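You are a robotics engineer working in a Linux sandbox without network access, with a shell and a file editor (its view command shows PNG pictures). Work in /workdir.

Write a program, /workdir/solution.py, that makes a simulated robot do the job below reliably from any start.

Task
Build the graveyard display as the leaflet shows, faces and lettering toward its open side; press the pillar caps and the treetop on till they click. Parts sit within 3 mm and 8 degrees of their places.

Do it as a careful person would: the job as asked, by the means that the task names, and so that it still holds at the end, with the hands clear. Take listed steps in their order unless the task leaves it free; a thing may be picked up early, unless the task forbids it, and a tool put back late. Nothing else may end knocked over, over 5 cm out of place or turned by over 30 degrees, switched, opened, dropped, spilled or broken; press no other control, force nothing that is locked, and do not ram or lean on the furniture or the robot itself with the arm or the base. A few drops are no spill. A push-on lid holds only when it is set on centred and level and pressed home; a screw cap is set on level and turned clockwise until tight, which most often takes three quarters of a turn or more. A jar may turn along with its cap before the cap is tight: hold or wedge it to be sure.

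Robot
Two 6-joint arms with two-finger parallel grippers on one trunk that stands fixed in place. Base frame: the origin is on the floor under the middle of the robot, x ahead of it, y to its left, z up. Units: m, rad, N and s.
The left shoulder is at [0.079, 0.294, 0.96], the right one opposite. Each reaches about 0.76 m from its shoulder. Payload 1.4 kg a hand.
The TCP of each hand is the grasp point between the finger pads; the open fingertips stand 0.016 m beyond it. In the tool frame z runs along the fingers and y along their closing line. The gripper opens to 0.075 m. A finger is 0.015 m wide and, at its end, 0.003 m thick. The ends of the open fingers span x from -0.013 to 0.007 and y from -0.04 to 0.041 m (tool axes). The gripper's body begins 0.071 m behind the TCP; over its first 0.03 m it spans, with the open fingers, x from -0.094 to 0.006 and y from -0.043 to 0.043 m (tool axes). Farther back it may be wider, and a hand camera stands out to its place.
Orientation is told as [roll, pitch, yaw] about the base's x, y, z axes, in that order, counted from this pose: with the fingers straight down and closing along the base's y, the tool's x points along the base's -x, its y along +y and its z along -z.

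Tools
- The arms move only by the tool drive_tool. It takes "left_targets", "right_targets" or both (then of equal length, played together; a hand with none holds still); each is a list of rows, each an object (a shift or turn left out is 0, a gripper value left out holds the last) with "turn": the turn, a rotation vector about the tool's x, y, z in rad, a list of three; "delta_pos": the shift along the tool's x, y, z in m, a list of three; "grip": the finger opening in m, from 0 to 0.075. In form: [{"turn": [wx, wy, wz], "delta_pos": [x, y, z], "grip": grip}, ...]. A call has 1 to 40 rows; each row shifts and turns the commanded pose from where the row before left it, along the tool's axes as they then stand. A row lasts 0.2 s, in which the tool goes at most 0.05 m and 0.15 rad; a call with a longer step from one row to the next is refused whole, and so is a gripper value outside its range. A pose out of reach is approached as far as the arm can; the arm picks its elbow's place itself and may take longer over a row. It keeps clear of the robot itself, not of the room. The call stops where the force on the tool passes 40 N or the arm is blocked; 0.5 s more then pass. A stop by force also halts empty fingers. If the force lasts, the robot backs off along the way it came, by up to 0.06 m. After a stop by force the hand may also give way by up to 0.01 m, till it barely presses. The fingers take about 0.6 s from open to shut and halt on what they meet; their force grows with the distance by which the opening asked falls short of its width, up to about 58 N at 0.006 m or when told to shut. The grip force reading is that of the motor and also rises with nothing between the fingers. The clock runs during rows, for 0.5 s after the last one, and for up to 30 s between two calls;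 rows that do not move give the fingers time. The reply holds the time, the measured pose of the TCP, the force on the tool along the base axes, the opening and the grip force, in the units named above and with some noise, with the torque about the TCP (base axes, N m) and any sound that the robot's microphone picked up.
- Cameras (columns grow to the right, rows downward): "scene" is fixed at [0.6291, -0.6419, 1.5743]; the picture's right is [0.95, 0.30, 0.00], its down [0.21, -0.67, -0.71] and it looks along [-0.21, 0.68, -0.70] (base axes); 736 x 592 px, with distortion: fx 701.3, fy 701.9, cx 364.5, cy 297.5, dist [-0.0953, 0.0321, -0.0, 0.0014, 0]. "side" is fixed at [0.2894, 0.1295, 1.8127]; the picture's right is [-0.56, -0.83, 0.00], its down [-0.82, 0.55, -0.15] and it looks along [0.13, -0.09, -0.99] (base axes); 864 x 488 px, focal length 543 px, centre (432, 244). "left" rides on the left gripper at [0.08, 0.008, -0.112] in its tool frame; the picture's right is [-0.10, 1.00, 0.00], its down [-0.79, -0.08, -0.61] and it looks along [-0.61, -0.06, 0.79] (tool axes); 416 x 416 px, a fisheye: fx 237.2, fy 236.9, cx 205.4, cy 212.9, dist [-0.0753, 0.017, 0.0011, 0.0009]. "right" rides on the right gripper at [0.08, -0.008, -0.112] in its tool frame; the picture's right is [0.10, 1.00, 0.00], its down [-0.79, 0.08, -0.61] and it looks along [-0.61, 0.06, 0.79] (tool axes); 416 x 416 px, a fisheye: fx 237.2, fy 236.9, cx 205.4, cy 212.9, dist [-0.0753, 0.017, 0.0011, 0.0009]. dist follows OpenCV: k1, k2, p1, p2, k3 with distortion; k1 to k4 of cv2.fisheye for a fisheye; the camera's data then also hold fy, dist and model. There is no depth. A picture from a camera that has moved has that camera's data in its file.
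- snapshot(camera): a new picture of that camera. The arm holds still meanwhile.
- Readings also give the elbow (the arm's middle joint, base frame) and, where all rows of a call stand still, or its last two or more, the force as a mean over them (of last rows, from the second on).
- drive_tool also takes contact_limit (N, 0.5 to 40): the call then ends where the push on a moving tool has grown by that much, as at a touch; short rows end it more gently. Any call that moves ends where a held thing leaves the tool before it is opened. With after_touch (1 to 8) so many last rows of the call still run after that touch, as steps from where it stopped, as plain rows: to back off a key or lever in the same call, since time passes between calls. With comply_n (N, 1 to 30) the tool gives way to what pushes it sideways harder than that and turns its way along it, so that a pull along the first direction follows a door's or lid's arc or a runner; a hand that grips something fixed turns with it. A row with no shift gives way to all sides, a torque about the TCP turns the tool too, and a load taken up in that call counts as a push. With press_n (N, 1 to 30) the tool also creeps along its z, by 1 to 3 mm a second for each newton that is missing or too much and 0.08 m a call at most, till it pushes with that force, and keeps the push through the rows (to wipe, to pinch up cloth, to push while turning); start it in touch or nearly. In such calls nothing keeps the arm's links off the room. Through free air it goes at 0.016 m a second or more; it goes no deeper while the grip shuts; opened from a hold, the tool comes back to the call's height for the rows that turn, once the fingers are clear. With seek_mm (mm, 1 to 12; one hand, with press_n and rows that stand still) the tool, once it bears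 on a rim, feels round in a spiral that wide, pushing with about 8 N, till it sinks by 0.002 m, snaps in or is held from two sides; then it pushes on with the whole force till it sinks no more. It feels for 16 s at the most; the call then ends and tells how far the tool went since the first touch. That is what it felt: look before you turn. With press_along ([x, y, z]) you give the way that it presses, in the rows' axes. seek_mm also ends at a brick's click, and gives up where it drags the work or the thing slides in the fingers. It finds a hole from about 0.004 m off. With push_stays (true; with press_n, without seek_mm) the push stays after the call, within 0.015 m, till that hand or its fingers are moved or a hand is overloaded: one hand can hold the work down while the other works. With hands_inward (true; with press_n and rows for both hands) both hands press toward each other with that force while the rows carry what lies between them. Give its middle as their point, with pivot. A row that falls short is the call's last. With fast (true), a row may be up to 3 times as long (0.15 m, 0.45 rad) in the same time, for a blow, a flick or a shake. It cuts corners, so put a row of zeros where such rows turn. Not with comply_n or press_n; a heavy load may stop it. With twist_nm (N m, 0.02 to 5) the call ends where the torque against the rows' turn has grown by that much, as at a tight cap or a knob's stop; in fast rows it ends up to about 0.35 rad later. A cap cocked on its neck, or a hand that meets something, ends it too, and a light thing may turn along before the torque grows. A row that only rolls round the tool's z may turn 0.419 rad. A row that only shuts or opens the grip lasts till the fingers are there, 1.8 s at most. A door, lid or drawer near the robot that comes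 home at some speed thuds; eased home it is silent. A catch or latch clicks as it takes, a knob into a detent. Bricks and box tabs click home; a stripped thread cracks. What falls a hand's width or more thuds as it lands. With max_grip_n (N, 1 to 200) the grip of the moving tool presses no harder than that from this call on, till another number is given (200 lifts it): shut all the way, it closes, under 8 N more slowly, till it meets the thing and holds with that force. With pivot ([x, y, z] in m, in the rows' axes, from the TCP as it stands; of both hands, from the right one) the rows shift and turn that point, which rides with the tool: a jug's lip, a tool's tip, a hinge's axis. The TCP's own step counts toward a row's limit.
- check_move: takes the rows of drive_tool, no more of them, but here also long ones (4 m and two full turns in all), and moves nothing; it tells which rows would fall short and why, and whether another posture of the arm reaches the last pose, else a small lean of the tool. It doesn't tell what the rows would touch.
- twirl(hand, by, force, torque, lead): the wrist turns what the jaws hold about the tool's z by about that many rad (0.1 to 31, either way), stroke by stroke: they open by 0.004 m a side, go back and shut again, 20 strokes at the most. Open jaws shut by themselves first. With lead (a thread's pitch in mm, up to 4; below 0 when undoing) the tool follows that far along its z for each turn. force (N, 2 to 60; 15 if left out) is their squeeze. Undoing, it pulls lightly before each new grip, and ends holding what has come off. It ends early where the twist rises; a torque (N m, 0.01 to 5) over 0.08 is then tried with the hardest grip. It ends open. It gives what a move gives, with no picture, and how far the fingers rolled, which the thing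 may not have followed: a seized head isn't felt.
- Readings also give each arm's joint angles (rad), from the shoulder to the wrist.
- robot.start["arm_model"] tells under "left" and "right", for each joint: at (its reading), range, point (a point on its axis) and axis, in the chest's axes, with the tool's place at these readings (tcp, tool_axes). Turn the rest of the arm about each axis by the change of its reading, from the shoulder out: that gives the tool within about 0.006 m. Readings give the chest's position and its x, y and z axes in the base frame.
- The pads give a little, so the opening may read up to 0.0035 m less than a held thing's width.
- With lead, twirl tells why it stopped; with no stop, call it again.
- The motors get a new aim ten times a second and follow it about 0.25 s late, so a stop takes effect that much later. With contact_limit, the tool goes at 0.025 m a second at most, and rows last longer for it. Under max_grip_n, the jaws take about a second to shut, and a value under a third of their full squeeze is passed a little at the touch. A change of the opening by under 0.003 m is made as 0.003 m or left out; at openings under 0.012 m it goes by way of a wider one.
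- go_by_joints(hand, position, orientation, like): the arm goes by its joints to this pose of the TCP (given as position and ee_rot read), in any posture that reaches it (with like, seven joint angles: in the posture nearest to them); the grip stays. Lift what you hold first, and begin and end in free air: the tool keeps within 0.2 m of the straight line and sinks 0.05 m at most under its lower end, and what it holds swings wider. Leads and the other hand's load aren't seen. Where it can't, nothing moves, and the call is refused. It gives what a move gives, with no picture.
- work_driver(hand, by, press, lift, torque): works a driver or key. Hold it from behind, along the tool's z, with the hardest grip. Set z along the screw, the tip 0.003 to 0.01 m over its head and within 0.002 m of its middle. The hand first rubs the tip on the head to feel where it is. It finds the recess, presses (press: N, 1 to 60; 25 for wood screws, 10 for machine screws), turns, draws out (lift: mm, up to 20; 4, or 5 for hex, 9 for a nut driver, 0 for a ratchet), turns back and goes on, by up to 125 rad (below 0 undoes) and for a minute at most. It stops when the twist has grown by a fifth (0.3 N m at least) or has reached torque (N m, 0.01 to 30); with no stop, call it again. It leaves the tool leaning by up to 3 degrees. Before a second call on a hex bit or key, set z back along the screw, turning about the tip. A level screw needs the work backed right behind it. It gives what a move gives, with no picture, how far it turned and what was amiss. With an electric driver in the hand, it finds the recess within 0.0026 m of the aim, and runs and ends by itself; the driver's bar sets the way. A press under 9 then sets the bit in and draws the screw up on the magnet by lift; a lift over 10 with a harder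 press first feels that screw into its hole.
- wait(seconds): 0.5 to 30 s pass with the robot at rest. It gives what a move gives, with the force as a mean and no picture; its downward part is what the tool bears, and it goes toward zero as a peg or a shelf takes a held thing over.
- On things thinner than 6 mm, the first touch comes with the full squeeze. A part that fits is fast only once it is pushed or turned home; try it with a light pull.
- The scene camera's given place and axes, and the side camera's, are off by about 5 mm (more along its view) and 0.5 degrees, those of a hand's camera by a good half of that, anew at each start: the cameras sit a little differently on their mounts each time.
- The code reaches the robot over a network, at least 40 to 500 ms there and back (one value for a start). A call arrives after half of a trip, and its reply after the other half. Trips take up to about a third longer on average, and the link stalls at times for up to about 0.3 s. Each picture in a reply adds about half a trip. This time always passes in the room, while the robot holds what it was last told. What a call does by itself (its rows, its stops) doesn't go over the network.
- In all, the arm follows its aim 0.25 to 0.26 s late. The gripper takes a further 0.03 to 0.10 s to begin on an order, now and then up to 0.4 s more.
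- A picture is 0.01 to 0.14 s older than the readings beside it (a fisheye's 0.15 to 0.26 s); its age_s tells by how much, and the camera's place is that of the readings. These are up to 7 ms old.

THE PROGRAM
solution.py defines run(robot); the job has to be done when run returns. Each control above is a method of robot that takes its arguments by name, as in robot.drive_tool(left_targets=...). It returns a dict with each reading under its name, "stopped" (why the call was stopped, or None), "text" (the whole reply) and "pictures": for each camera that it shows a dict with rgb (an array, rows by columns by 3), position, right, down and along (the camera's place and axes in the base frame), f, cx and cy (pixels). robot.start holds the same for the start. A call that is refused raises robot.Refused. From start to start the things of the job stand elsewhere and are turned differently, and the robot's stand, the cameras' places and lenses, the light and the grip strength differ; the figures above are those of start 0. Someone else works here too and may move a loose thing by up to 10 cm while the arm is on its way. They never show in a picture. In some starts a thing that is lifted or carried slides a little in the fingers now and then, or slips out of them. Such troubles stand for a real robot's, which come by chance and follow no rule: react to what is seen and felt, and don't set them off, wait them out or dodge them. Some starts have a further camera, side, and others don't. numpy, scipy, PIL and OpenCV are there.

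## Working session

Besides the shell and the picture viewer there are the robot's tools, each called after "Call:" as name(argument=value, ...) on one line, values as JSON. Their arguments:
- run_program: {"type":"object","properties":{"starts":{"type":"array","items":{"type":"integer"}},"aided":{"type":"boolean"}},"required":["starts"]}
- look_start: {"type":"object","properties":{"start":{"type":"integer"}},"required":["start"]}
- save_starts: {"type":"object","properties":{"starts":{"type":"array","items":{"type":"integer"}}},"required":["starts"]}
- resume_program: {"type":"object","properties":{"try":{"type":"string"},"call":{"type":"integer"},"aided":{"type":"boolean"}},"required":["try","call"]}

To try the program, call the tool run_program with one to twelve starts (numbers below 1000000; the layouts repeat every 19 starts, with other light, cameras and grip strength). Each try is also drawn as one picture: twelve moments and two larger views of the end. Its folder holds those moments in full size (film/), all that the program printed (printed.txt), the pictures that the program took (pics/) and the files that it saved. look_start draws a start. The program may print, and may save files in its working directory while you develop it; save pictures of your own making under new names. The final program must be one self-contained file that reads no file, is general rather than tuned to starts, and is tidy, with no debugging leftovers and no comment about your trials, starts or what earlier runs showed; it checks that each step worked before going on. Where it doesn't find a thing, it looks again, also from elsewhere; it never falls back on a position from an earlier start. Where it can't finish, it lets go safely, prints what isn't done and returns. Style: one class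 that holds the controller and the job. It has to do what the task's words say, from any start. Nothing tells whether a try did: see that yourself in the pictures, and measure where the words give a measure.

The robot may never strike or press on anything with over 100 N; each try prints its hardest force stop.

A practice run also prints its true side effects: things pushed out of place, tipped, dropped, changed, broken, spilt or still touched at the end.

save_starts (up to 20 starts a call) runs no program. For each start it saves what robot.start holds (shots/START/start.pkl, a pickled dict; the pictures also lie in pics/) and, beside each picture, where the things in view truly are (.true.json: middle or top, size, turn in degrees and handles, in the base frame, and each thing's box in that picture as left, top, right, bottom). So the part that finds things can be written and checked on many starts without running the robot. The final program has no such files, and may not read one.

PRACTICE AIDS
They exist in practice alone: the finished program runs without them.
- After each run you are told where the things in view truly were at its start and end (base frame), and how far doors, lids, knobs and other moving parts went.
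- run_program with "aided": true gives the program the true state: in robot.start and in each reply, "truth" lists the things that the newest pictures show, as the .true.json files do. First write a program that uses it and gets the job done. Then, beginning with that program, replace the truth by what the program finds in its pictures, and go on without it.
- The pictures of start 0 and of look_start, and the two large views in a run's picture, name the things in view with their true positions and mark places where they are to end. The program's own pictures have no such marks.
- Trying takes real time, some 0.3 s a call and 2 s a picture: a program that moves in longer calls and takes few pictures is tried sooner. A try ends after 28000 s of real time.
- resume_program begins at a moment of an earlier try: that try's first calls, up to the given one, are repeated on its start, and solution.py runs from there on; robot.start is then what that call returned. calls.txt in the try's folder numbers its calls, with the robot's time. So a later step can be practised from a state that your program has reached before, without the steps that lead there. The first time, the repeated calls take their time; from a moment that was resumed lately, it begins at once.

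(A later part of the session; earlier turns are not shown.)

```bash
cd /workdir && cat src/g_plan.py
```

```text
    # ------------------------------------------------------------ planning

    def obstacles(self, without=()):
        """All that an arm must keep clear of, but for the table's top and the other arm.

        The more often the task in hand has failed, the closer the hand may come; it may even brush the kit's own parts."""
        leeway = min(self.busy.failures if self.busy else 0, 5) * 0.5 * MM
        out, margin = [make_obstacle(BEAM, np.eye(4), 0.01 - 4 * leeway)], max(5 * MM - 6 * leeway, 0)
        if not self.rack.lost:
            out.append(make_obstacle(FURNITURE, self.where(self.rack), margin))
        return out + [make_obstacle(thing.kind.bulk, self.where(thing), margin if thing is self.leaflet else -leeway)
                      for thing in self.things if thing not in without and not thing.lost]

    def other(self, arm):
        return self.arms[arm is self.arms[0]]

    def arm_obstacle(self, arm, posture, gap, margin):
        middles, radii = self.arm_balls(arm, posture[None], gap, False)
        corners = middles[:, 0].T[:, None] + radii[:, None, None] * np.vstack([np.eye(3), -np.eye(3)])
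        return make_obstacle(model([solid(corners.reshape(-1, 3) / MM, "hand")]), np.eye(4), margin)

    @staticmethod
    def posture(arm):
        return arm.angles + flaw_table(arm.side, arm.angles, arm.way) @ arm.flaws

    @staticmethod
    def arm_balls(arm, postures, gap, fine, load=None):
        frames = arm.root.place @ arm_frames(arm.side, postures)
        groups = LINK_BALLS + [(6, hand_balls([arm.side], gap, fine))]
        if load is not None:
            groups.append((6, np.c_[load, np.zeros(len(load))]))
        return (np.concatenate([carried(frames[:, link], balls) for link, balls in groups], 2),
                np.concatenate([balls[:, 3] for _, balls in groups]).astype(np.float32))

    def room_for(self, arm, postures, gap, obstacles, fine=True, load=None, horizon=0.012):
        """The room that the arm has in each posture. The fingertips may come closer to the table than to things."""
        middles, radii = self.arm_balls(arm, postures, gap, fine, load)
        heights = middles[2] - radii - TABLE
        over_table = np.where((radii > 0) | (not fine), heights, np.minimum(3 * heights + MM, heights + 6 * MM)).min(1)
        from_root = (np.hypot(*(middles[:2, :, 13:] - arm.root.place[:2, 3, None, None])) - radii[13:] - 0.085).min(1)
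        return np.min([over_table, from_root, clearance(middles, radii + WRIST_SWAY * fine * (radii > 0.03), obstacles, horizon)], 0)

    @staticmethod
    def strain(arm, tools):
        """Postures for tool poses, and a cost that grows without bound toward the ends of the arm's range."""
        postures, spare = solve_arm(arm.side, inverse(arm.root.place) @ tools)
        margin = np.minimum(postures - JOINT_LOW - np.maximum(arm.flaws[6:12], 0),
                            JOINT_HIGH - postures + np.minimum(arm.flaws[6:12], 0)).min(-1)
        with np.errstate(divide="ignore"):
            slack = np.maximum(spare - 0.3 * MM, 0)
            return postures, 0.05 / np.maximum(margin - 0.03, 0) + 0.08 / np.sqrt(slack) + (7 * MM / (slack + MM)) ** 2

    def stance(self, thing):
        """The pose by which a thing is taken: a panel that leans in the rack counts as upright under its top."""
        place = self.where(thing)
        return turned_about(place, apply(place, Z * 0.039), least_turn(place[:3, 2], Z)) if thing.parent is self.rack else place

    def grasps_for(self, thing):
        grasps, arm = grasp_table(thing.kind), thing.parent
        return with_hold(grasps, inverse(thing.place), arm.gap + MM, arm.pinch) if arm in self.arms else grasps

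    def odd_grasps(self, thing):
        """The usual pinches, and more that are made up from random attitudes in which the hand gets to the thing."""
        place, chance, count, kind, usual = self.stance(thing), self.chance, 20000, thing.kind, grasp_table(thing.kind)
        families = [([tool] * 2, width, spot) for tool, width, spot in zip(usual.tools[:, 0], usual.widths, usual.spots)]
        obstacles, tools = self.obstacles([thing]), np.tile(np.eye(4), (count, 1, 1))
        pinches = list(product(kind.pinches, pad_spots(kind)[::2]))
        for arm, level in product(self.arms, (False, True)):
            outward = place[:3, 3] - arm.root.place[:3, 3]
            if level:
                angles = chance.normal((0, -1.28, 0), (0.2, 0.08, 0.15), (count, 3))
            else:
                angles = np.c_[chance.normal(size=count) * chance.choice([0.3, 1.3], count), -chance.uniform(-0.3, 1.5, count),
                               chance.uniform(-2, 2, count) * chance.choice([0.3, 1], count)]
            angles[:, 0] += np.arctan2(outward[1], outward[0])
            tools[:, :3, :3] = place[:3, :3].T @ Rotation.from_euler("ZYZ", angles).as_matrix() @ DOWNWARD
            for (middle, yaw, width), spot in product(kind.tips, [PAD_EDGE]) if level else pinches:
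                middle, gaps = np.multiply(middle, MM), np.full(count, width * MM + OPENING)
                tools[:, :3, 3] = middle - tools[:, :3, :3] @ spot
                lines = settled_lines(kind, yaw, tools[:, :3, 1])
                postures, strain = self.strain(arm, place @ tools)
                kept = np.flatnonzero((np.sum(lines * tools[:, :3, 1], 1) > np.cos((14 if kind.rights or level else 38) * DEG))
                                      & ((tools[:, 2, 0] < -0.85) | (not level)) & (strain < 30)
                                      & (lowest_of_hand(place @ tools, gaps) > TABLE))[:700]
                if len(kept):
                    for k in kept[self.room_for(arm, postures[kept], gaps[0], obstacles, False) > MM][:400 // len(kind.pinches)]:
                        settled = turned_about(tools[k], middle, least_turn(tools[k, :3, 1], lines[k]))
                        families.append(([settled, tools[k].copy()], width * MM, spot))
        return make_grasps(kind, families)

    def make_station(self, grasps, place, care=1.0, extra=0.0, source=False, seat=None):
        """A pose at which a thing is taken up or put down, with hopeful costs of all grasps of both arms there."""
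        tools = place @ grasps.tools
        slant = np.abs((place @ grasps.held)[..., 2, 1]) * ~(source & (grasps.widths[:, None] < 5 * MM))
        hopeful = (slant < (0.3 if seat and not source else 0.65)) & (tools[..., 2, 2] < -0.15) & (source | ~grasps.leaning)
        tools = tools[hopeful]
        shared = ((grasps.costs + extra + 12 * slant)[hopeful] + care * 2.5 * (1 + tools[:, 2, 2])
                  + np.where(lowest_of_hand(tools, grasps.openings[hopeful]) < TABLE, np.inf, 0))
        if seat and not source:
            shared += 5 * (tools[:, 2] @ CAMERA_MOUNTS[1][:, 3] + seat.depth + 0.007 < TABLE + LOW_VIEW)
        if seat and seat.name == "treetop" and not source:
            shared += 5 * (np.linalg.norm(tools[:, :2] @ CAMERA_MOUNTS[1][:, 3] - place[:2, 3], axis=1) < 0.025)
        if seat and seat.kind.name == "cap" and not source:
            overhang = np.linalg.norm(tools[:, :2] @ (-0.044, 0, -0.24, 1) - place[:2, 3], axis=1)
            shared += np.where(overhang < 0.08, (overhang / 0.06) ** 4, np.inf)
        costs = np.full((2,) + hopeful.shape, np.inf, np.float32)
        for row, arm in zip(costs, self.arms):
            row[hopeful] = shared + care * self.strain(arm, tools)[1]
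        return Record(place=place, costs=costs, checked=np.isinf(costs), best=costs.min(2), settles=None, seat=seat,
                      rise=max(STAND_OFF, seat.depth + HOVER) if seat else STAND_OFF)

    def source_station(self, thing, grasps):
        """The station at which a thing is now. After failures chance has a say in the grasp."""
        seat = next((seat for seat in SEATS if seat.kind is thing.kind and self.occupant(seat) is thing), None)
        whims = self.chance.exponential(0.6 * thing.failures, (len(grasps.costs), 1))
        station = self.make_station(grasps, self.stance(thing), 0.5, whims, True, seat)
        for index, arm in enumerate(self.arms):
            if arm.held is thing:
                station.costs[:], station.checked[:] = np.inf, True
                station.costs[index, 0, 0] = 0
                station.best = station.costs.min(2)
        return station

    def check_station(self, station, grasps, index, beyond, obstacles):
        """Replace the most promising hopeful costs of one arm at a station by true ones."""
        arm = self.arms[index]
        promise = np.where(station.checked[index], np.inf, station.costs[index] + beyond[:, None]).ravel()
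        chosen = np.argsort(promise)[:40]
        families, variants = np.unravel_index(chosen[np.isfinite(promise[chosen])], grasps.costs.shape)
        for opening in np.unique(grasps.openings[families, variants]):
            at = tuple(k[grasps.openings[families, variants] == opening] for k in (families, variants))
            ways = approaches(station.place @ grasps.tools[at], station.rise)
            postures, strain = self.strain(arm, ways)
            room = self.room_for(arm, postures.reshape(-1, 6), opening, obstacles).reshape(len(ways), -1).min(0)
            with np.errstate(divide="ignore"):
                station.costs[index][at] += 3 * MM / np.maximum(room - 0.7 * MM, 0) - 0.26 + 0.2 * (strain.max(0) - strain[0])
            station.checked[index][at] = True
        station.best = station.costs.min(2)

    def free_spots(self, thing, obstacles):
        """Roomy spots on the table: one near each arm and one between them."""
        grid = np.stack(np.meshgrid(np.arange(-0.08, 0.48, 0.01), np.arange(-0.205, 0.05, 0.01), [0.008]), -1)
        points = apply(self.where(self.rack), grid.reshape(-1, 3))
        room = clearance(points.T[..., None], np.zeros(1), obstacles + self.reserved, 0.07) - thing.shape.radius
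        spots = []
        for wish in ((0.42, 0.2), (0.42, -0.2), (0.38, 0.0)):
            score = np.where(room > 0.008, room - 0.2 * np.linalg.norm(points[:, :2] - wish, axis=1), -np.inf)
            for spot in spots:
                score[np.linalg.norm(points[:, :2] - spot, axis=1) < 0.05] = -np.inf
            if np.isfinite(score.max()):
                spots.append(points[score.argmax(), :2])
        return spots

    def fence_stopovers(self, thing, grasps, obstacles):
        """Free slots of the rack and, for a fence that lies, the table and ledges where the fingers get at both its faces."""
        places = [(self.seat_pose(slot), slot) for slot in SLOTS if slot.kind is thing.kind and not self.occupant(slot)]
        if lean_of(self.where(thing)) > 20 * DEG:
            lying = [self.where(holder) @ ledge for holder in (self.rack, self.stand) for ledge in ledges(holder.shape)]
            lying += [resting(thing.shape, rot_z(yaw * DEG) @ rot_x(90 * DEG), x, y)
                      for x, y in self.free_spots(thing, obstacles) for yaw in range(0, 360, 45)]
            room = clearance(carried(pose(Z * 5 * MM) @ lying, thing.kind.points), np.zeros(len(thing.kind.points)), obstacles)
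            places += [(place, None) for place, free in zip(lying, room > 2 * MM) if free]
        stations = [self.make_station(grasps, place, 1.0 if slot else 0.5, seat=slot) for place, slot in places]
        for station in stations:
            station.settles = self.make_station(grasps, station.place, 0.5, source=True, seat=station.seat)
        return stations

    def stopovers(self, thing, grasps, obstacles):
        """Stations where the thing can be set down and taken anew."""
        kind, stations = thing.kind, []
        if kind.name == "fence":
            return self.fence_stopovers(thing, grasps, obstacles)
        now, held = self.where(thing)[2, :3], thing.parent in self.arms
        ups = [Z] + (kind.rests[1:] if held or now[2] < -0.5 else [now] if now[2] < 0.9 else [])
        for x, y in self.free_spots(thing, obstacles):
            for up in ups:
                for yaw in np.arange(0, 360 / kind.turns if up is Z else 360, 30) * DEG:
                    place = resting(thing.shape, rot_z(yaw) @ turn(least_turn(up, Z)), x, y)
                    stations.append(self.make_station(grasps, place, 0.5, 3.0 * (kind.name == "cross") if up is Z else 0.5))
                if up is Z and now[2] < 0.5 and kind.rights:
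                    upright = stations[-1]
                    for yaw in np.arange(0, 360, 30) * DEG:
                        for lean in np.array([X, Y][:1 if kind.turns == ROUND else 2]) * kind.rights * DEG:
                            stations.append(self.make_station(grasps, resting(thing.shape, rot_z(yaw) @ turn(lean), x, y), 0.5, 1.0))
                            stations[-1].settles = upright
        return stations

    def plan(self, things, goals=None, seat=None, ignored=()):
        """The first move of the cheapest way to bring one of the things to a goal pose or else to any free spot."""
        moves = []
        for indirect, odd, enough in ((False, False, 7), (True, False, 14), (True, True, 0)):
            for thing in things:
                if odd and thing.parent in self.arms:
                    continue
                grasps = self.odd_grasps(thing) if odd else self.grasps_for(thing)
                stops = self.stopovers(thing, grasps, self.obstacles([thing])) if indirect or goals is None else []
                ends = stops if goals is None else [self.make_station(grasps, goal, seat=seat) for goal in goals]
                move = ends and self.cheapest(grasps, self.source_station(thing, grasps), stops * indirect, ends,
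                                              self.obstacles([thing, *ignored]))
                if move:
                    move.thing = thing
                    moves.append(move)
            if min((move.cost for move in moves), default=np.inf) < enough + 7 * (goals is None):
                break
        return min(moves, key=lambda move: move.cost, default=None)

    def make_room(self, things, goals, seat):
        """A move that takes a loose part out of the way of the hand that is to fetch one of the things."""
        ends = np.array([self.where(things[0])] + ([self.seat_pose(seat)] if seat else []))[:, :3, 3]
        loose = [thing for thing in self.parts if not thing.lost and thing not in [*things, *self.seated.values()]]
        loose.sort(key=lambda thing: np.linalg.norm(ends - self.where(thing)[:3, 3], axis=1).min())
        for count in (1, 2, 4, 8):
            move = self.plan(things, goals, seat, loose[:count])
            if move:
                postures = self.strain(move.arm, approaches(np.array([self.stance(move.thing) @ move.grasp, move.tool]), move.lift))[0]
                blockers = [thing for thing in loose[:count] if self.room_for(move.arm, postures.reshape(-1, 6), move.opening, [
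                    make_obstacle(thing.kind.bulk, self.where(thing))]).min() < 2 * MM]
                self.reserved += [self.arm_obstacle(move.arm, posture, move.opening, 0.01) for posture in postures[0]]
                return self.plan(blockers) if blockers else move
        return None

    def any_way_down(self, thing):
        """A move that lays a held thing on the table in whatever attitude leaves it least far to fall."""
        arm, obstacles, count, moves = thing.parent, self.obstacles([thing]), 6000, []
        tools, gaps = np.tile(np.eye(4), (count, 1, 1)), np.full(count, arm.gap + OPENING)
        tools[:, :3, :3] = Rotation.random(count, random_state=self.chance).as_matrix()
        places = tools @ thing.place
        lowest = np.minimum((places[:, 2, :3] @ thing.shape.corners.T).min(1) + places[:, 2, 3], lowest_of_hand(tools, gaps) - 2 * MM)
        middles = places[:, :3] @ np.r_[thing.shape.middle, 1]
        for x, y in self.free_spots(thing, obstacles):
            tools[:, :3, 3] = np.c_[x - middles[:, 0], y - middles[:, 1], TABLE - lowest]
            postures, strain = self.strain(arm, approaches(tools, STAND_OFF))
            costs = strain.max(0) + 200 * (middles[:, 2] - lowest) + 2 * tools[:, 2, 2]
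            for k in np.argsort(costs)[:30]:
                if np.isfinite(costs[k]) and self.room_for(arm, postures[:, k], gaps[0], obstacles).min() > 2 * MM:
                    moves.append(Record(arm=arm, thing=thing, cost=costs[k], seat=None, tool=tools[k].copy(), width=arm.gap,
                                        held=inverse(thing.place)))
        return min(moves, key=lambda move: move.cost, default=None)

    def raking(self, thing):
        """A move that slides a lying thing nearer, or into the open, with the shut fingers pressed on it."""
        place, obstacles, chance, count, moves = self.where(thing), self.obstacles([thing]), self.chance, 300, []
        points = apply(place, thing.kind.points)
        for arm in self.arms:
            outward = (apply(place, thing.shape.middle) - arm.root.place[:3, 3]) * [1, 1, 0]
            bearings = np.arctan2(outward[1], outward[0]) + chance.normal(0, [[0.4], [0.8]], (2, count))
            spots = chance.uniform((-0.7, 0, -0.6), (0.7, 0, 0.6), (count, 3)) * thing.shape.corners.max(0) * [1, 0, 0.5]
            tools = np.array([pose(apply(place, thing.shape.middle + spot) + Z * 3 * MM, hand_turn(bearing, tilt)) @ pose(-FINGERTIPS)
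                              for spot, bearing, tilt in zip(spots, bearings[0], chance.uniform(0.1, 1.1, count))])
            shifts = -RAKE * np.c_[np.cos(bearings[1]), np.sin(bearings[1]), np.zeros(count)]
            ends = np.array([shifted(tool, shift) for tool, shift in zip(tools, shifts)])
            postures, strain = self.strain(arm, np.concatenate([approaches(tools, STAND_OFF), [ends]]))
            blocked = -clearance((points + Z * 2 * MM + shifts[:, None]).transpose(2, 0, 1), np.zeros(len(points)), obstacles, 0.005)
            costs = 0.3 * strain.max(0) + 40 * np.linalg.norm(outward + shifts, axis=1) + 150 * blocked + 30 * np.abs(spots[:, 0])
            for k in np.argsort(costs)[:30]:
                if np.isfinite(costs[k]) and self.room_for(arm, postures[:, k], 0, obstacles).min() > 2 * MM:
                    moves.append(Record(arm=arm, grasp=inverse(place) @ tools[k], opening=0, shift=shifts[k], cost=costs[k]))
        return min(moves, key=lambda move: move.cost, default=None)

    def cheapest(self, grasps, source, stops, ends, obstacles):
        for _ in range(60):
            layers = [(ends, np.zeros(len(ends)))]
            onward = [np.min([end.best for end in ends], 0)]
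            for _ in range(3 if stops else 0):
                layers.append((stops, np.array([((stop.settles or stop).best + onward[-1]).min() + 2 for stop in stops])))
                onward.append(np.min([stop.best + value for stop, value in zip(*layers[-1])], 0))
            totals = [(source.best + cost).min() for cost in onward]
            if not np.isfinite(min(totals)):
                return None
            station, moves, sure = source, [], True
            for level in range(int(np.argmin(totals)), -1, -1):
                index, family = np.unravel_index((station.best + onward[level]).argmin(), station.best.shape)
                stations, values = layers[level]
                target = stations[np.argmin([other.best[index, family] for other in stations] + values)]
                taking, putting = (s.costs[index, family].argmin() for s in (station, target))
                move = make_move(self.arms[index], grasps, family, taking)
                move.cost, move.lift, move.seat = min(totals), station.rise, target.seat
                move.tool = target.place @ grasps.tools[family, putting]
                moves.append(move)
                for one, variant, beyond in ((station, taking, onward[level]), (target, putting, station.best)):
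                    if not one.checked[index, family, variant]:
                        sure = False
                        self.check_station(one, grasps, index, beyond[index], obstacles)
                station = target.settles or target
            if sure:
                return moves[0]
        return None

    def waypoints(self, arm, ends):
        """Random postures to pass through between two others, with the hand drawn back, up and in."""
        share, lift, fold = self.chance.random((3, 130, 1))
        nodes = ends[0] + np.clip(2 * share - 0.5, 0, 1) * (ends[1] - ends[0])
        tools = arm_frames(arm.side, nodes[:60])[:, 6]
        inward = -tools[:, :3, 3] * [1, 1, 0] / np.linalg.norm(tools[:, :2, 3], axis=1, keepdims=True)
        back, rise, drawn = self.chance.random((3, 60, 1)) ** 2
        tools[:, :3, 3] += 0.14 * rise * Z + 0.16 * drawn * inward - 0.06 * back * tools[:, :3, 2]
        nodes += lift ** 2 * [0, -0.9, 0, 0, 0, 0] + (1.3 * fold - 0.3) * lift * [0, -0.4, 0.9, -0.6, 0, 0]
        nodes[:60] = solve_arm(arm.side, tools)[0]
        nodes[100:] += self.chance.normal(size=(30, 6)) * [0.2, 0.1, 0.1, 0.3, 0.3, 0.4]
        return np.clip(nodes, JOINT_LOW + 0.12, JOINT_HIGH - 0.12)

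    def route(self, arm, goal, gap, strictness):
        """Postures that lead to the goal posture clear of everything, or None."""
        ends, other = np.array([self.posture(arm), goal]), self.other(arm)
        obstacles = self.obstacles([arm.held]) + [self.arm_obstacle(other, self.posture(other), other.gap, 0.03)]
        load = apply(arm.held.place, arm.held.kind.points) if arm.held else None
        weights = np.array([0.5, 0.5, 0.4, 0.25, 0.2, 0.08])

        def room_at(postures, late):
            """The room in each posture, with the fingers as they are now or, late on the way, as they are to be."""
            room = np.zeros(len(postures))
            for chosen, width in ((~late, arm.gap), (late, gap)):
                if chosen.any():
                    room[chosen] = self.room_for(arm, postures[chosen], width, obstacles, False, load, 0.03)
            return room

        def lack(postures):
            """How much of the wanted room each posture lacks; no end of it where there is too little."""
            distances = np.linalg.norm((postures[:, None] - ends) * weights, axis=-1)
            wanted = np.minimum(0.028, (at_ends + 0.35 * distances).min(1))
            room = room_at(postures, distances[:, 1] < distances[:, 0])
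            return np.where(room < np.minimum(strictness * wanted, wanted) - 2.5 * MM, 100, np.maximum(wanted - room, 0))

        at_ends = room_at(ends, np.array([False, True]))
        nodes = self.waypoints(arm, ends)
        nodes = np.vstack([ends, nodes[lack(nodes) < 0.03 * (1 - strictness)]])
        lengths = np.linalg.norm((nodes[:, None] - nodes) * weights, axis=-1)
        costs, unchecked = lengths + 0.04, np.ones(lengths.shape, bool)
        for tries in range(100):
            total, before = shortest_path(costs + 0.01 * tries * unchecked, indices=1, return_predecessors=True)
            if total[0] > 100:
                return None
            path = [0]
            while path[-1] != 1:
                path.append(before[path[-1]])
            legs = [leg for leg in zip(path, path[1:]) if unchecked[leg]]
            if not legs:
                return nodes[path]
            for a, b in legs:
                postures = np.linspace(nodes[a], nodes[b], int(lengths[a, b] / 0.012) + 2)
                costs[a, b] = costs[b, a] = costs[a, b] + 15 * lack(postures).max()
                unchecked[a, b] = unchecked[b, a] = False
        return None
```

```bash
cd /workdir && cat src/d_grasps.py; cat tools/dry.py; cat tools/res.sh tools/res3.sh tools/mk.sh; cat tmp/e32.py
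```

```text
# ---------------------------------------------------------------- room for the arm

def row_of_balls(start, end, radius, count):
    return np.c_[np.linspace(start, end, count), np.full(count, radius)] * MM


def finger_balls(fine):
    """Balls (x, y, z, radius) that cover the finger on the tool's +y side when the hand is shut."""
    tip, stem = hand_shape(1, 0).solids[:2]
    groups = [(skin(model([tip]), 0.0035 if fine else 0.01), 0), (skin(model([stem]), 0.009 if fine else 0.02), 1.5 * MM)]
    return np.vstack([np.c_[points, np.full(len(points), radius)] for points, radius in groups]
                     + [row_of_balls((-70, y, -67), (-96, y, -67), 6, 4) for y in (8, 20)])


FINGER_BALLS = {fine: finger_balls(fine) for fine in (False, True)}
PALM_BALLS = np.vstack([row_of_balls((-2, y, -81), (-88, y, -81), 12, 6) for y in (-34, -12, 12, 34)]
                       + [row_of_balls((-44, 0, -100), (-44, 0, -175), 32, 4), row_of_balls((-82, 0, -98), (0, 0, 0), 18, 1)])
LINK_BALLS = [(1, row_of_balls((0, 0, 130), (0, 0, 264), 42, 4)), (2, row_of_balls((-55, 0, 30), (-60, 0, 245), 38, 7)),
              (3, row_of_balls((0, 0, 40), (-62, 0, 68), 43, 2))]
WRIST_SWAY = np.float32(7 * MM)


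def hand_balls(sides, gap, fine):
    """Balls that cover the hand, with the camera as it sits on the given sides, in the tool's frame."""
    finger = FINGER_BALLS[fine] + [0, gap / 2, 0, 0]
    cameras = [row_of_balls((-10, 0, -112), (75, 8 * side, -121), 8, 9) for side in sides]
    cameras += [row_of_balls((88.5, 9 * side, -123), (0, 0, 0), 17, 1) for side in sides]
    return np.vstack([finger, finger * [1, -1, 1, 1], PALM_BALLS] + cameras)


def lowest_of_hand(tools, gaps):
    """Roughly, the height of the hand's lowest point in each of many poses."""
    ups, fingers = tools[:, 2], np.array([(6.3, 2.7, 15.5), (-4.8, 2.7, 15.5), (-20.9, 5.3, -4.3), (-100, 22, -63)]) * MM
    heights = ups[:, ::2] @ fingers[:, ::2].T - np.abs(ups[:, 1:2]) * (fingers[:, 1] + gaps[:, None] / 2)
    return ups[:, 3] + np.minimum(heights.min(1), ups[:, :3] @ (0.0885, 0, -0.123) - 0.02)


def carried(places, balls):
    """The middles of the balls for each of many poses, as x, y and z tables."""
    rows = np.moveaxis(places[:, :3], 1, 0).astype(np.float32)
    return rows @ np.c_[balls[:, :3], np.ones(len(balls))].T.astype(np.float32)


def make_obstacle(shape, place, margin=0.0):
    solids = moved(shape.solids, place)
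    lows, highs = (np.array([pick(part.corners, 0) for part in solids]) for pick in (np.min, np.max))
    return Record(solids=solids, lows=lows, highs=highs, margin=margin)


def clearance(middles, radii, obstacles, horizon=0.02):
    """For each row of balls, the least room between them and the obstacles, up to a horizon."""
    room = np.full(middles.shape[1], horizon)
    low, high = (middles - radii).min(2), (middles + radii).max(2)
    for obstacle in obstacles:
        reach = horizon + obstacle.margin
        start, end = obstacle.lows.min(0)[:, None] - reach, obstacle.highs.max(0)[:, None] + reach
        rows = np.flatnonzero(np.all((high > start) & (low < end), 0))
        if not len(rows):
            continue
        near = middles[:, rows]
        row, ball = np.nonzero(np.all((near + radii > start[..., None]) & (near - radii < end[..., None]), 0))
        points = near[:, row, ball]
        gaps = np.full(len(row), reach)
        for part, start, end in zip(obstacle.solids, obstacle.lows, obstacle.highs):
            boxed = np.maximum(start[:, None] - points, points - end[:, None]).max(0) - radii[ball]
            close = np.flatnonzero(boxed < gaps)
            outside = (part.normals @ points[:, close] - part.offsets[:, None]).max(0) - radii[ball[close]]
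            gaps[close] = np.minimum(gaps[close], np.maximum(outside, boxed[close]))
        np.minimum.at(room, rows[row], gaps - obstacle.margin)
    return room


# ---------------------------------------------------------------- grasps

PAD_SPOTS = np.array([(-0.5, 0, 10.5), (-2, 0, 4), (0.3, 0, 13.5)]) * MM
PAD_EDGE = np.array([4.5, 0, 11]) * MM
OPENING = 9 * MM
WIDE = 75 * MM
STAND_OFF = 45 * MM
HOVER = 26 * MM
FINGERTIPS = np.array([0.75, 0, 15.5]) * MM
FORK = np.array([0, -1.5, 20.5]) * MM
FORK_PRESSES = np.array([pose(FORK, hand_turn(yaw * DEG, 15 * DEG)) @ pose(-FINGERTIPS) for yaw in (0, 180, 50, 230, 117, 297)])
FENCE_HOLDS = np.array([pose((x, 0, 0.039), hand_turn(yaw * DEG, tilt * DEG)) @ pose(-PAD_SPOTS[0])
                        for x, yaw, tilt in product((-0.03, 0, 0.03), (0, 180), (0, 20, 40))])
PAST_TWIGS = [((0, 0, z), closing + 180 * (tilt > 0), tilt, 17)
              for z, closing, tilt in product((4, 6), range(-6, 10, 3), (-57, -54, -51, -48, -34, -31, 70, 73, 76, 79))]
FENCE_LEANS = (0, -8, 8, -14, 14, -19, 19, -23, 23, -26, 26, -30, 30)
SLOT_LEAN = 15 * DEG
SOFT_PINCH = 2.2 * MM
GRIP_RATE = 9.7 / MM
IN_PLANE = np.array([True, False, True, False, True, False])
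OVERHANG = 16.5 * MM
RAKE = 50 * MM


def pad_spots(kind):
    """Where on the pads a kind may be held. The pads' very ends would squeeze a rod out."""
    return PAD_SPOTS[:{"fence": 1, "trunk": 2}.get(kind.name, 3)]


def room_round(kind, tools, gaps, back):
    """The room that the fingers, opened so wide and drawn back so far, have beside the thing that they pinch."""
    room, own = np.zeros(len(tools)), [make_obstacle(kind.bulk, np.eye(4))]
    for gap in np.unique(gaps):
        balls, alike = hand_balls((-1, 1), gap, True), np.flatnonzero(gaps == gap)
        for rows in np.array_split(alike, 1 + len(alike) // 300):
            room[rows] = clearance(carried(tools[rows] @ pose(-Z * back), balls), balls[:, 3], own, 0.002)
    return room


def make_grasps(kind, families):
    """A table of pinches by family and variant. Any variant of a family leaves the thing held alike.

    A family gives the hold and poses askew to it from which the thing settles into it, the width, and the spot on the pads."""
    tools, widths, spots = (np.array(column) for column in zip(*families))
    kept = room_round(kind, tools[:, 0], widths, 0) > -1.6 * MM
    tools, widths, spots = tools[kept], widths[kept], spots[kept]
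    skews = np.linalg.norm(np.cross(tools[:, :, :3, 1], tools[:, :1, :3, 1]), axis=-1)
    openings = widths[:, None] + OPENING + np.round(12 * skews) * 2 * MM
    middles = tools[:, 0, :3, 3] + (tools[:, 0, :3, :3] @ spots[..., None])[..., 0]
    costs = (spots[:, 2:] > 12 * MM) + skews / (8 * DEG) + (skews / 0.36) ** 6 + (8 + 60 * skews) * np.abs(middles[:, :1])
    costs += 250 * np.abs(middles[:, 1:2]) * (kind.name != "plinth")
    if kind.name == "fence":
        hidden_post = np.abs(tools[:, :1, 0] @ CAMERA_MOUNTS[1][:, 3]) < 0.095
        costs += np.where(widths[:, None] < 10 * MM, 1.2 * hidden_post, np.where(skews < 0.01, 0, np.inf))
    for column, back in product(range(tools.shape[1]), (0, 0.012, 0.026)):
        rows = np.flatnonzero(np.isfinite(costs[:, 0] + costs[:, column]))
        room = room_round(kind, tools[rows, column], openings[rows, column], back)
        costs[rows, column] += np.where(room > 0.3 * MM, 2 - room / MM, np.inf)
    kept = np.isfinite(costs[:, 0])
    columns = np.tile(np.arange(tools.shape[1]), kind.turns)
    spins = np.repeat([pose(rotation=rot_z(2 * np.pi * k / kind.turns)) for k in range(kind.turns)], tools.shape[1], 0)
    return Record(tools=spins @ tools[kept][:, columns], held=spins @ tools[kept, :1], openings=openings[kept][:, columns],
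                  costs=costs[kept][:, columns], widths=widths[kept], spots=spots[kept], leaning=columns > 0, spins=spins)


def edge_pinches():
    """Holds for a fence that lies flat: across its height, with the lowest corner of the fingertips just over the ground."""
    for x, bearing, tilt in product((-0.04, -0.02, 0, 0.02, 0.04), (0, 180), range(-10, 51, 10)):
        attitude = rot_x(90 * DEG) @ hand_turn(bearing * DEG, tilt * DEG)
        corner = max(np.array([(6.3, 0, 15.5), (-4.8, 0, 15.5), (-10.9, 0, 9.3)]) * MM, key=attitude[1].dot)
        yield (x, 0, 0.022), attitude, 44 * MM, corner - attitude[1] * 1.2 * MM


def grasp_table(kind):
    """The usual ways to pinch a kind."""
    if not kind.grasps:
        leans, pinches = FENCE_LEANS if kind.name == "fence" else (0,), PAST_TWIGS * (kind.name == "treetop")
        for middle, yaw, width in kind.pinches:
            yaws = np.arange(12, 372, 15) if yaw is None else np.arange(yaw, yaw + 360, 90 if kind.turns == 4 else 180)
            pinches += product([middle], yaws[yaws - yaws[0] < 360 / kind.turns], range(-180, 180, 10), [width])
        holds = [(np.multiply(middle, MM), hand_turn((closing - 90) * DEG, tilt * DEG), width * MM, spot)
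                 for (middle, closing, tilt, width), spot in product(pinches, pad_spots(kind))]
        holds += edge_pinches() if kind.name == "fence" else []
        kind.grasps = make_grasps(kind, [([pose(middle, rot_x(lean * DEG) @ attitude) @ pose(-spot) for lean in leans], width, spot)
                                         for middle, attitude, width, spot in holds])
    return kind.grasps


def ledges(holder):
    """Poses of a fence that lies on a block with its top edge standing out over a side, in the block's frame."""
    size = holder.solids[0].corners.max(0)
    for side in range(4):
        ahead, across = (size[1], size[0]) if side % 2 == 0 else (size[0], size[1])
        for along in (-0.03, 0, 0.03) if across > 0.06 else (0,):
            yield pose(rotation=rot_z(side * 90 * DEG)) @ pose((along, 0.044 - OVERHANG - ahead, size[2] + 2 * MM), rot_x(90 * DEG))


def settled_lines(kind, yaw, lines):
    """For fingers that close askew along these lines of a thing's frame: the lines along which they end up holding it."""
    bearings = np.arctan2(lines[:, 1], lines[:, 0])
    if yaw is not None:
        bearings -= wrap(bearings - yaw * DEG, np.pi / 2 if kind.turns == 4 else np.pi)
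    return np.c_[np.cos(bearings), np.sin(bearings), np.zeros(len(lines))]


def with_hold(grasps, hold, width, spot):
    """The table with a hand's present hold as its first family."""
    tools, row = grasps.spins @ hold, np.zeros(len(grasps.spins))
    first = dict(tools=tools, held=tools, openings=row + width + OPENING, costs=row, widths=width, spots=spot)
    return Record(leaning=grasps.leaning, **{name: np.concatenate([[value], getattr(grasps, name)]) for name, value in first.items()})


def make_move(arm, grasps, family, variant):
    return Record(arm=arm, width=grasps.widths[family], spot=grasps.spots[family],
                  grasp=grasps.tools[family, variant], held=grasps.held[family, variant],
                  opening=grasps.openings[family, variant], leaning=grasps.leaning[variant])


def approaches(tools, rise):
    """The tool poses, and poses on the ways to them along the fingers and from above."""
    return np.array([tools] + [way for k in (0.4, 1) for way in (tools @ pose(-Z * k * STAND_OFF), pose(Z * k * rise) @ tools)])


def resting(shape, rotation, x, y, floor=TABLE):
    """The pose of a shape that is turned so and lies on a floor with its middle over x, y."""
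    middle = rotation @ shape.middle
    return pose((x - middle[0], y - middle[1], floor - (shape.corners @ rotation[2]).min()), rotation)


exec(open('/workdir/tools/off.py').read())
os.chdir('/workdir/tmp/out')
class Dry(Dev):
    quiet=True
    def follow(s,arm,path,rest=0,free=True,**o):
        arm.angles=arm.command=path[-1]; s.robot.n+=1
        if o.get('grip') is not None: arm.gap=o['grip']
        return {'stopped':None}
    def send(s,arm,commands,grip=None,**o):
        if grip is not None: arm.gap=grip or s.width
    width=0
    def pinch(s,thing,move):
        s.width=move.width
        try: Builder.pinch(s,thing,move)
        finally: s.width=0
    def draw_out(s,*a): pass
    def snapshot(s,arm): return None
    def track(s,*a): return True
    def track_held(s,*a): pass
    def screened(s,*a): return False
    def watch_plinth(s,v): return True
    def notice_gaps(s,v): pass
    def inspect(s,t):
        if t.signs[36]>t.signs[0]+.3 and t.kind.name=='headstone': t.place=t.place@FACE_SPINS[36]
        t.faced=True
    def audit(s): pass
    def search(s,t): t.searches+=1
    def keep(s,tag): pass
    def click(s,*a): return True
    def insert(s,thing,seat,move):
        arm=move.arm; goal=s.seat_pose(seat)@pose(rotation=s.seat_pose(seat)[:3,:3].T@(move.tool@inverse(move.held))[:3,:3])@inverse(thing.place)
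        s.travel(arm,shifted(goal,Z*(seat.depth+HOVER))); s.check_room(arm,goal,move.width,[thing]); s.glide(arm,goal); thing.fast=seat.kind.name=='cap'
    def note(s,what,*a):
        if what=='trouble':
            s.log.append((str(a[0]) if type(a[0]) is RuntimeError else __import__('traceback').format_exc(-3))+':'+(s.busy.kind.name if s.busy else ''))
            if len(s.log)>s.stop: raise KeyboardInterrupt
        if what=='plan': s.costs.append((a[1],a[2].cost))
        if what in('plan','trouble','drag','handle','fork') and not s.quiet: Dev.note(s,what,*a)
def dry(run,n=None,quiet=True,stop=8,go=True):
    fs=sorted(glob.glob(f'/workdir/runs/{run}/state_*.pkl')); f=[x for x in fs if int(x[-8:-4])>=25][0] if n is None else [x for x in fs if int(x[-8:-4])<=n][-1]
    s=restored(Dry,NoRobot(),f); s.quiet,s.log,s.costs,s.stop,s.surveyed=quiet,[],[],stop,True
    for a in s.arms:
        if 'fixed' in run: a.angles=a.command=s.readings_for(a,pose((0.28,0.45*a.side,0.98),hand_turn(0,15*DEG))); a.parked=True
    for t in s.things: t.failures=0 if n is None else t.failures; t.setbacks=0
    if not go: return s
    t0=time.process_time()
    try: s.build()
    except KeyboardInterrupt: print('gave up at',next(x.name for x in SEATS if not s.done(x)))
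    print(run,'moves',len(s.costs),'drags',s.drags,'cpu %.0f'%(time.process_time()-t0),dict(Counter(s.log)),[(n,round(float(c))) for n,c in s.costs if c>4],flush=True)
    return s
RUNS={k:f'fixed{k}' for k in range(19)}
def why(s,t,st=None,top=6):
    g=grasp_table(t.kind); st=st or s.source_station(t,g); obs=s.obstacles([t]); names=['beam','furn']+[x.kind.name for x in s.things if x is not t and not x.lost]
    print(t.kind.name,f1(st.place[:3,3]*1e3),'up',f1(st.place[2,:3]),'yaw %.0f'%(yaw_of(st.place)/DEG),'hopeful',np.isfinite(st.costs).sum((1,2)))
    for i,arm in enumerate(s.arms):
        I=np.argwhere(np.isfinite(st.costs[i])); I=I[s.chance.permutation(len(I))[:400]]; rows=[]
        for f,v in I:
            T=st.place@g.tools[f,v]; P,strain=s.strain(arm,approaches(T[None],st.rise)[:,0]); rows.append((s.room_for(arm,P,g.openings[f,v],obs).min()-9*np.isinf(strain.max()),f,v,T,P,strain))
        rows.sort(key=lambda r:-r[0]); seen=set()
        for r,f,v,T,P,strain in rows:
            k=(round(lean_of(T),1),round(np.arctan2(T[1,2],T[0,2]),1))
            if k in seen or len(seen)>=top: continue
            seen.add(k); own=s.room_for(arm,P,g.openings[f,v],[])
            print('  ',arm.name,'tilt %.0f bear %.0f z%.0f'%(180-lean_of(T)/DEG,np.arctan2(T[1,2],T[0,2])/DEG,apply(g.held[f,v],g.spots[f])[2]*1e3),'strain %.1f %.1f'%(strain[0],strain.max()),'tab %.1f'%(own.min()*1e3),[(n,round(float(q.min())*1e3),int(q.argmin())) for n,o in zip(names,obs) for q in [s.room_for(arm,P,g.openings[f,v],[o])] if q.min()<min(own.min()-1e-4,.003)][:3])
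def route_why(s,arm,goal,gap):
    other=s.other(arm); names=['beam','furn']+[x.kind.name for x in s.things if x is not arm.held and not x.lost]+['other']
    obs=s.obstacles([arm.held])+[s.arm_obstacle(other,s.posture(other),other.gap,0.03)]; load=apply(arm.held.place,arm.held.kind.points) if arm.held else None
    for nm,q in (('start',s.posture(arm)),('goal',goal)):
        T=arm.root.place@arm_frames(arm.side,q)[6]; own=s.room_for(arm,q[None],gap,[],False,load,.03)[0]
        print('   ',arm.name,nm,f1(T[:3,3]*1e3),'tilt %.0f'%(180-lean_of(T)/DEG),q.round(2),'held' if arm.held else '','gap %.0f own %.0f'%(gap*1e3,own*1e3),[(n,round(float(r)*1e3)) for n,o in zip(names,obs) for r in s.room_for(arm,q[None],gap,[o],False,load,.03) if r<min(own,.02)-1e-4])
def _route(s,arm,goal,gap,strictness):
    r=Builder.route(s,arm,goal,gap,strictness)
    if r is None and strictness<.31 and len(s.log)<2: route_why(s,arm,goal,gap)
    return r
Dry.route=_route
if __name__=='__main__' and 'dry.py' in sys.argv[0]:
    for k in [int(x) for x in sys.argv[1:] if x!='v'] or RUNS: dry(RUNS[k],quiet='v' not in sys.argv)
#!/bin/bash
# res.sh RUN CALL [pics]
cd /workdir; (printf "STATE='/workdir/runs/$1/state_%04d.pkl'; PICS=${3:-False}\n" $2; cat tmp/r.py) > tmp/r2.py; ls runs/$1/state_$(printf %04d $2).pkl && tools/mk.sh tmp/r2.py
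#!/bin/bash
# res3.sh RUN CALL STEPS : a few steps only
cd /workdir; (printf "STATE='/workdir/runs/$1/state_%04d.pkl'; STEPS=${3:-1}\n" $2; cat tmp/r3.py) > tmp/r2.py; ls runs/$1/state_$(printf %04d $2).pkl && tools/mk.sh tmp/r2.py
#!/bin/bash
cd /workdir; (echo "import os; os.environ['OPENBLAS_NUM_THREADS']='1'"; cat src/[a-y]_*.py tools/dev.py $1) > /workdir/solution.py; python -m pyflakes solution.py 2>/dev/null | grep -i undefined; python -c "import ast;ast.parse(open('/workdir/solution.py').read())"
STRATS = [('P1', 3.05, True, 0.5), ('P6', 3.05, False, 0.5), ('P7', 3.05, False, 1.0), ('P4', 2.0, False, 1.0)]
class T(Dev):
    pics = False
    def set_grip(s, arm, gap, **o):
        if o.get('max_grip_n') == 12: o['max_grip_n'] = 200; gap = s.P[1] * MM
        return Dev.set_grip(s, arm, gap, **o)
    def note(s, what, *a):
        if what not in ('lag', 'landed'): Dev.note(s, what, *a)
    def draw_out(self, arm, start, slant, width):
        out = slant * [1, 1, 0] / norm(slant[:2]); aim, force, level = start, 2.5, 0
        _, ask, ease, side = self.P
        for _ in range(24):
            risen = (self.where(arm) - start)[2, 3]
            if risen > 13 * MM or force > 16: break
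            if ease and risen > level + 4.5 * MM and arm.gap > width:
                aim, force, level = shifted(start, -0.035 * slant * (1 - 0.14 / max(norm(slant), 0.14))), 2, risen
            lat = side * norm(slant) * force * (force > 2)
            self.press(arm, self.readings_for(arm, shifted(aim, Z * risen)), force * Z + lat * out, apply(self.where(arm), arm.pinch))
            d = (self.where(arm) - start)[:3, 3] * 1e3
            self.say(f'    pull {force:.1f} lat {lat:.1f} gap {arm.gap*1e3:.1f} sq {arm.squeeze} out {d@out:.1f} up {d[2]:.1f}')
            self.last = (force, d @ out, d[2], d[2] - risen * 1e3, _ + 1); self.top = max(self.top, force)
            force += 0.7
        self.send(arm, [arm.command] * 5, grip=0, max_grip_n=200); self.say(f'    shut gap {arm.gap*1e3:.1f} sq {arm.squeeze}')

def run(robot):
    pickle.dump({c: robot.start['pictures'][c] for c in ('left', 'right')}, open('lenses.pkl', 'wb')); s = T(robot)
    s.survey(); s.keep('')
    rng = np.random.default_rng(int(abs(robot.start['left_ft_force'][0]) * 1000 + abs(robot.start['right_ft_force'][1]) * 77))
    todo = [(P, lean) for P in STRATS for lean in (23, 26)]
    for k in rng.permutation(len(todo)):
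        s.P, lean = todo[k]; s.top = 0; s.last = None
        try:
            slots = [sl for sl in SLOTS[:3] if s.occupant(sl) and s.seat_pose(sl)[0, 3] < 0.56]
            if not slots: break
            slot = max(slots, key=lambda sl: s.seat_pose(sl)[0, 3]); t = s.busy = s.occupant(slot); g = s.grasps_for(t); arm = s.arms[0]
            src, end = s.source_station(t, g), s.make_station(g, s.seat_pose(slot), seat=slot)
            tools = s.stance(t) @ g.tools; lam = np.arcsin(np.abs(tools[..., 2, 1]) / np.hypot(tools[..., 2, 1], 1e-9 + np.hypot(tools[..., 0, 1], tools[..., 1, 1]))) / DEG
            bad = (np.abs(lam - lean) > 1) | (tools[..., 0, 2] < 0.1); src.costs[:, bad] = np.inf; src.costs[1] = np.inf; src.checked |= np.isinf(src.costs); src.best = src.costs.min(2)
            m = s.cheapest(g, src, [], [end], s.obstacles([t]))
            if not m: s.say('no move', lean); continue
            m.thing = t; s.say('TRIAL', s.P, lean, 'tilt', round(180 - lean_of(m.tool) / DEG))
            s.take(t, m); slip = difference(inverse(t.place), m.held) * D6
            s.say('RESULT', s.P[0], lean, 'top %.1f' % s.top, 'last', f1(s.last), 'slip', f1(slip))
            m.held = inverse(t.place)
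            m.tool = pose(s.seat_pose(slot)[:3, 3], rot_z(yaw_of(s.seat_pose(slot)) + np.pi * (abs(wrap(yaw_of(s.where(t)) - yaw_of(s.seat_pose(slot)), 2 * np.pi)) > 1.5))) @ m.held
            s.place(t, slot, m)
        except RuntimeError as e:
            s.say('RESULT', s.P[0], lean, 'top %.1f' % s.top, 'last', f1(s.last) if s.last else '', 'FAIL', e)
            if s.arms[0].held: s.let_go(s.arms[0]); s.lose(t)
            s.retreat(s.arms[0])
    s.finish(); print('\n' * 3000)
```

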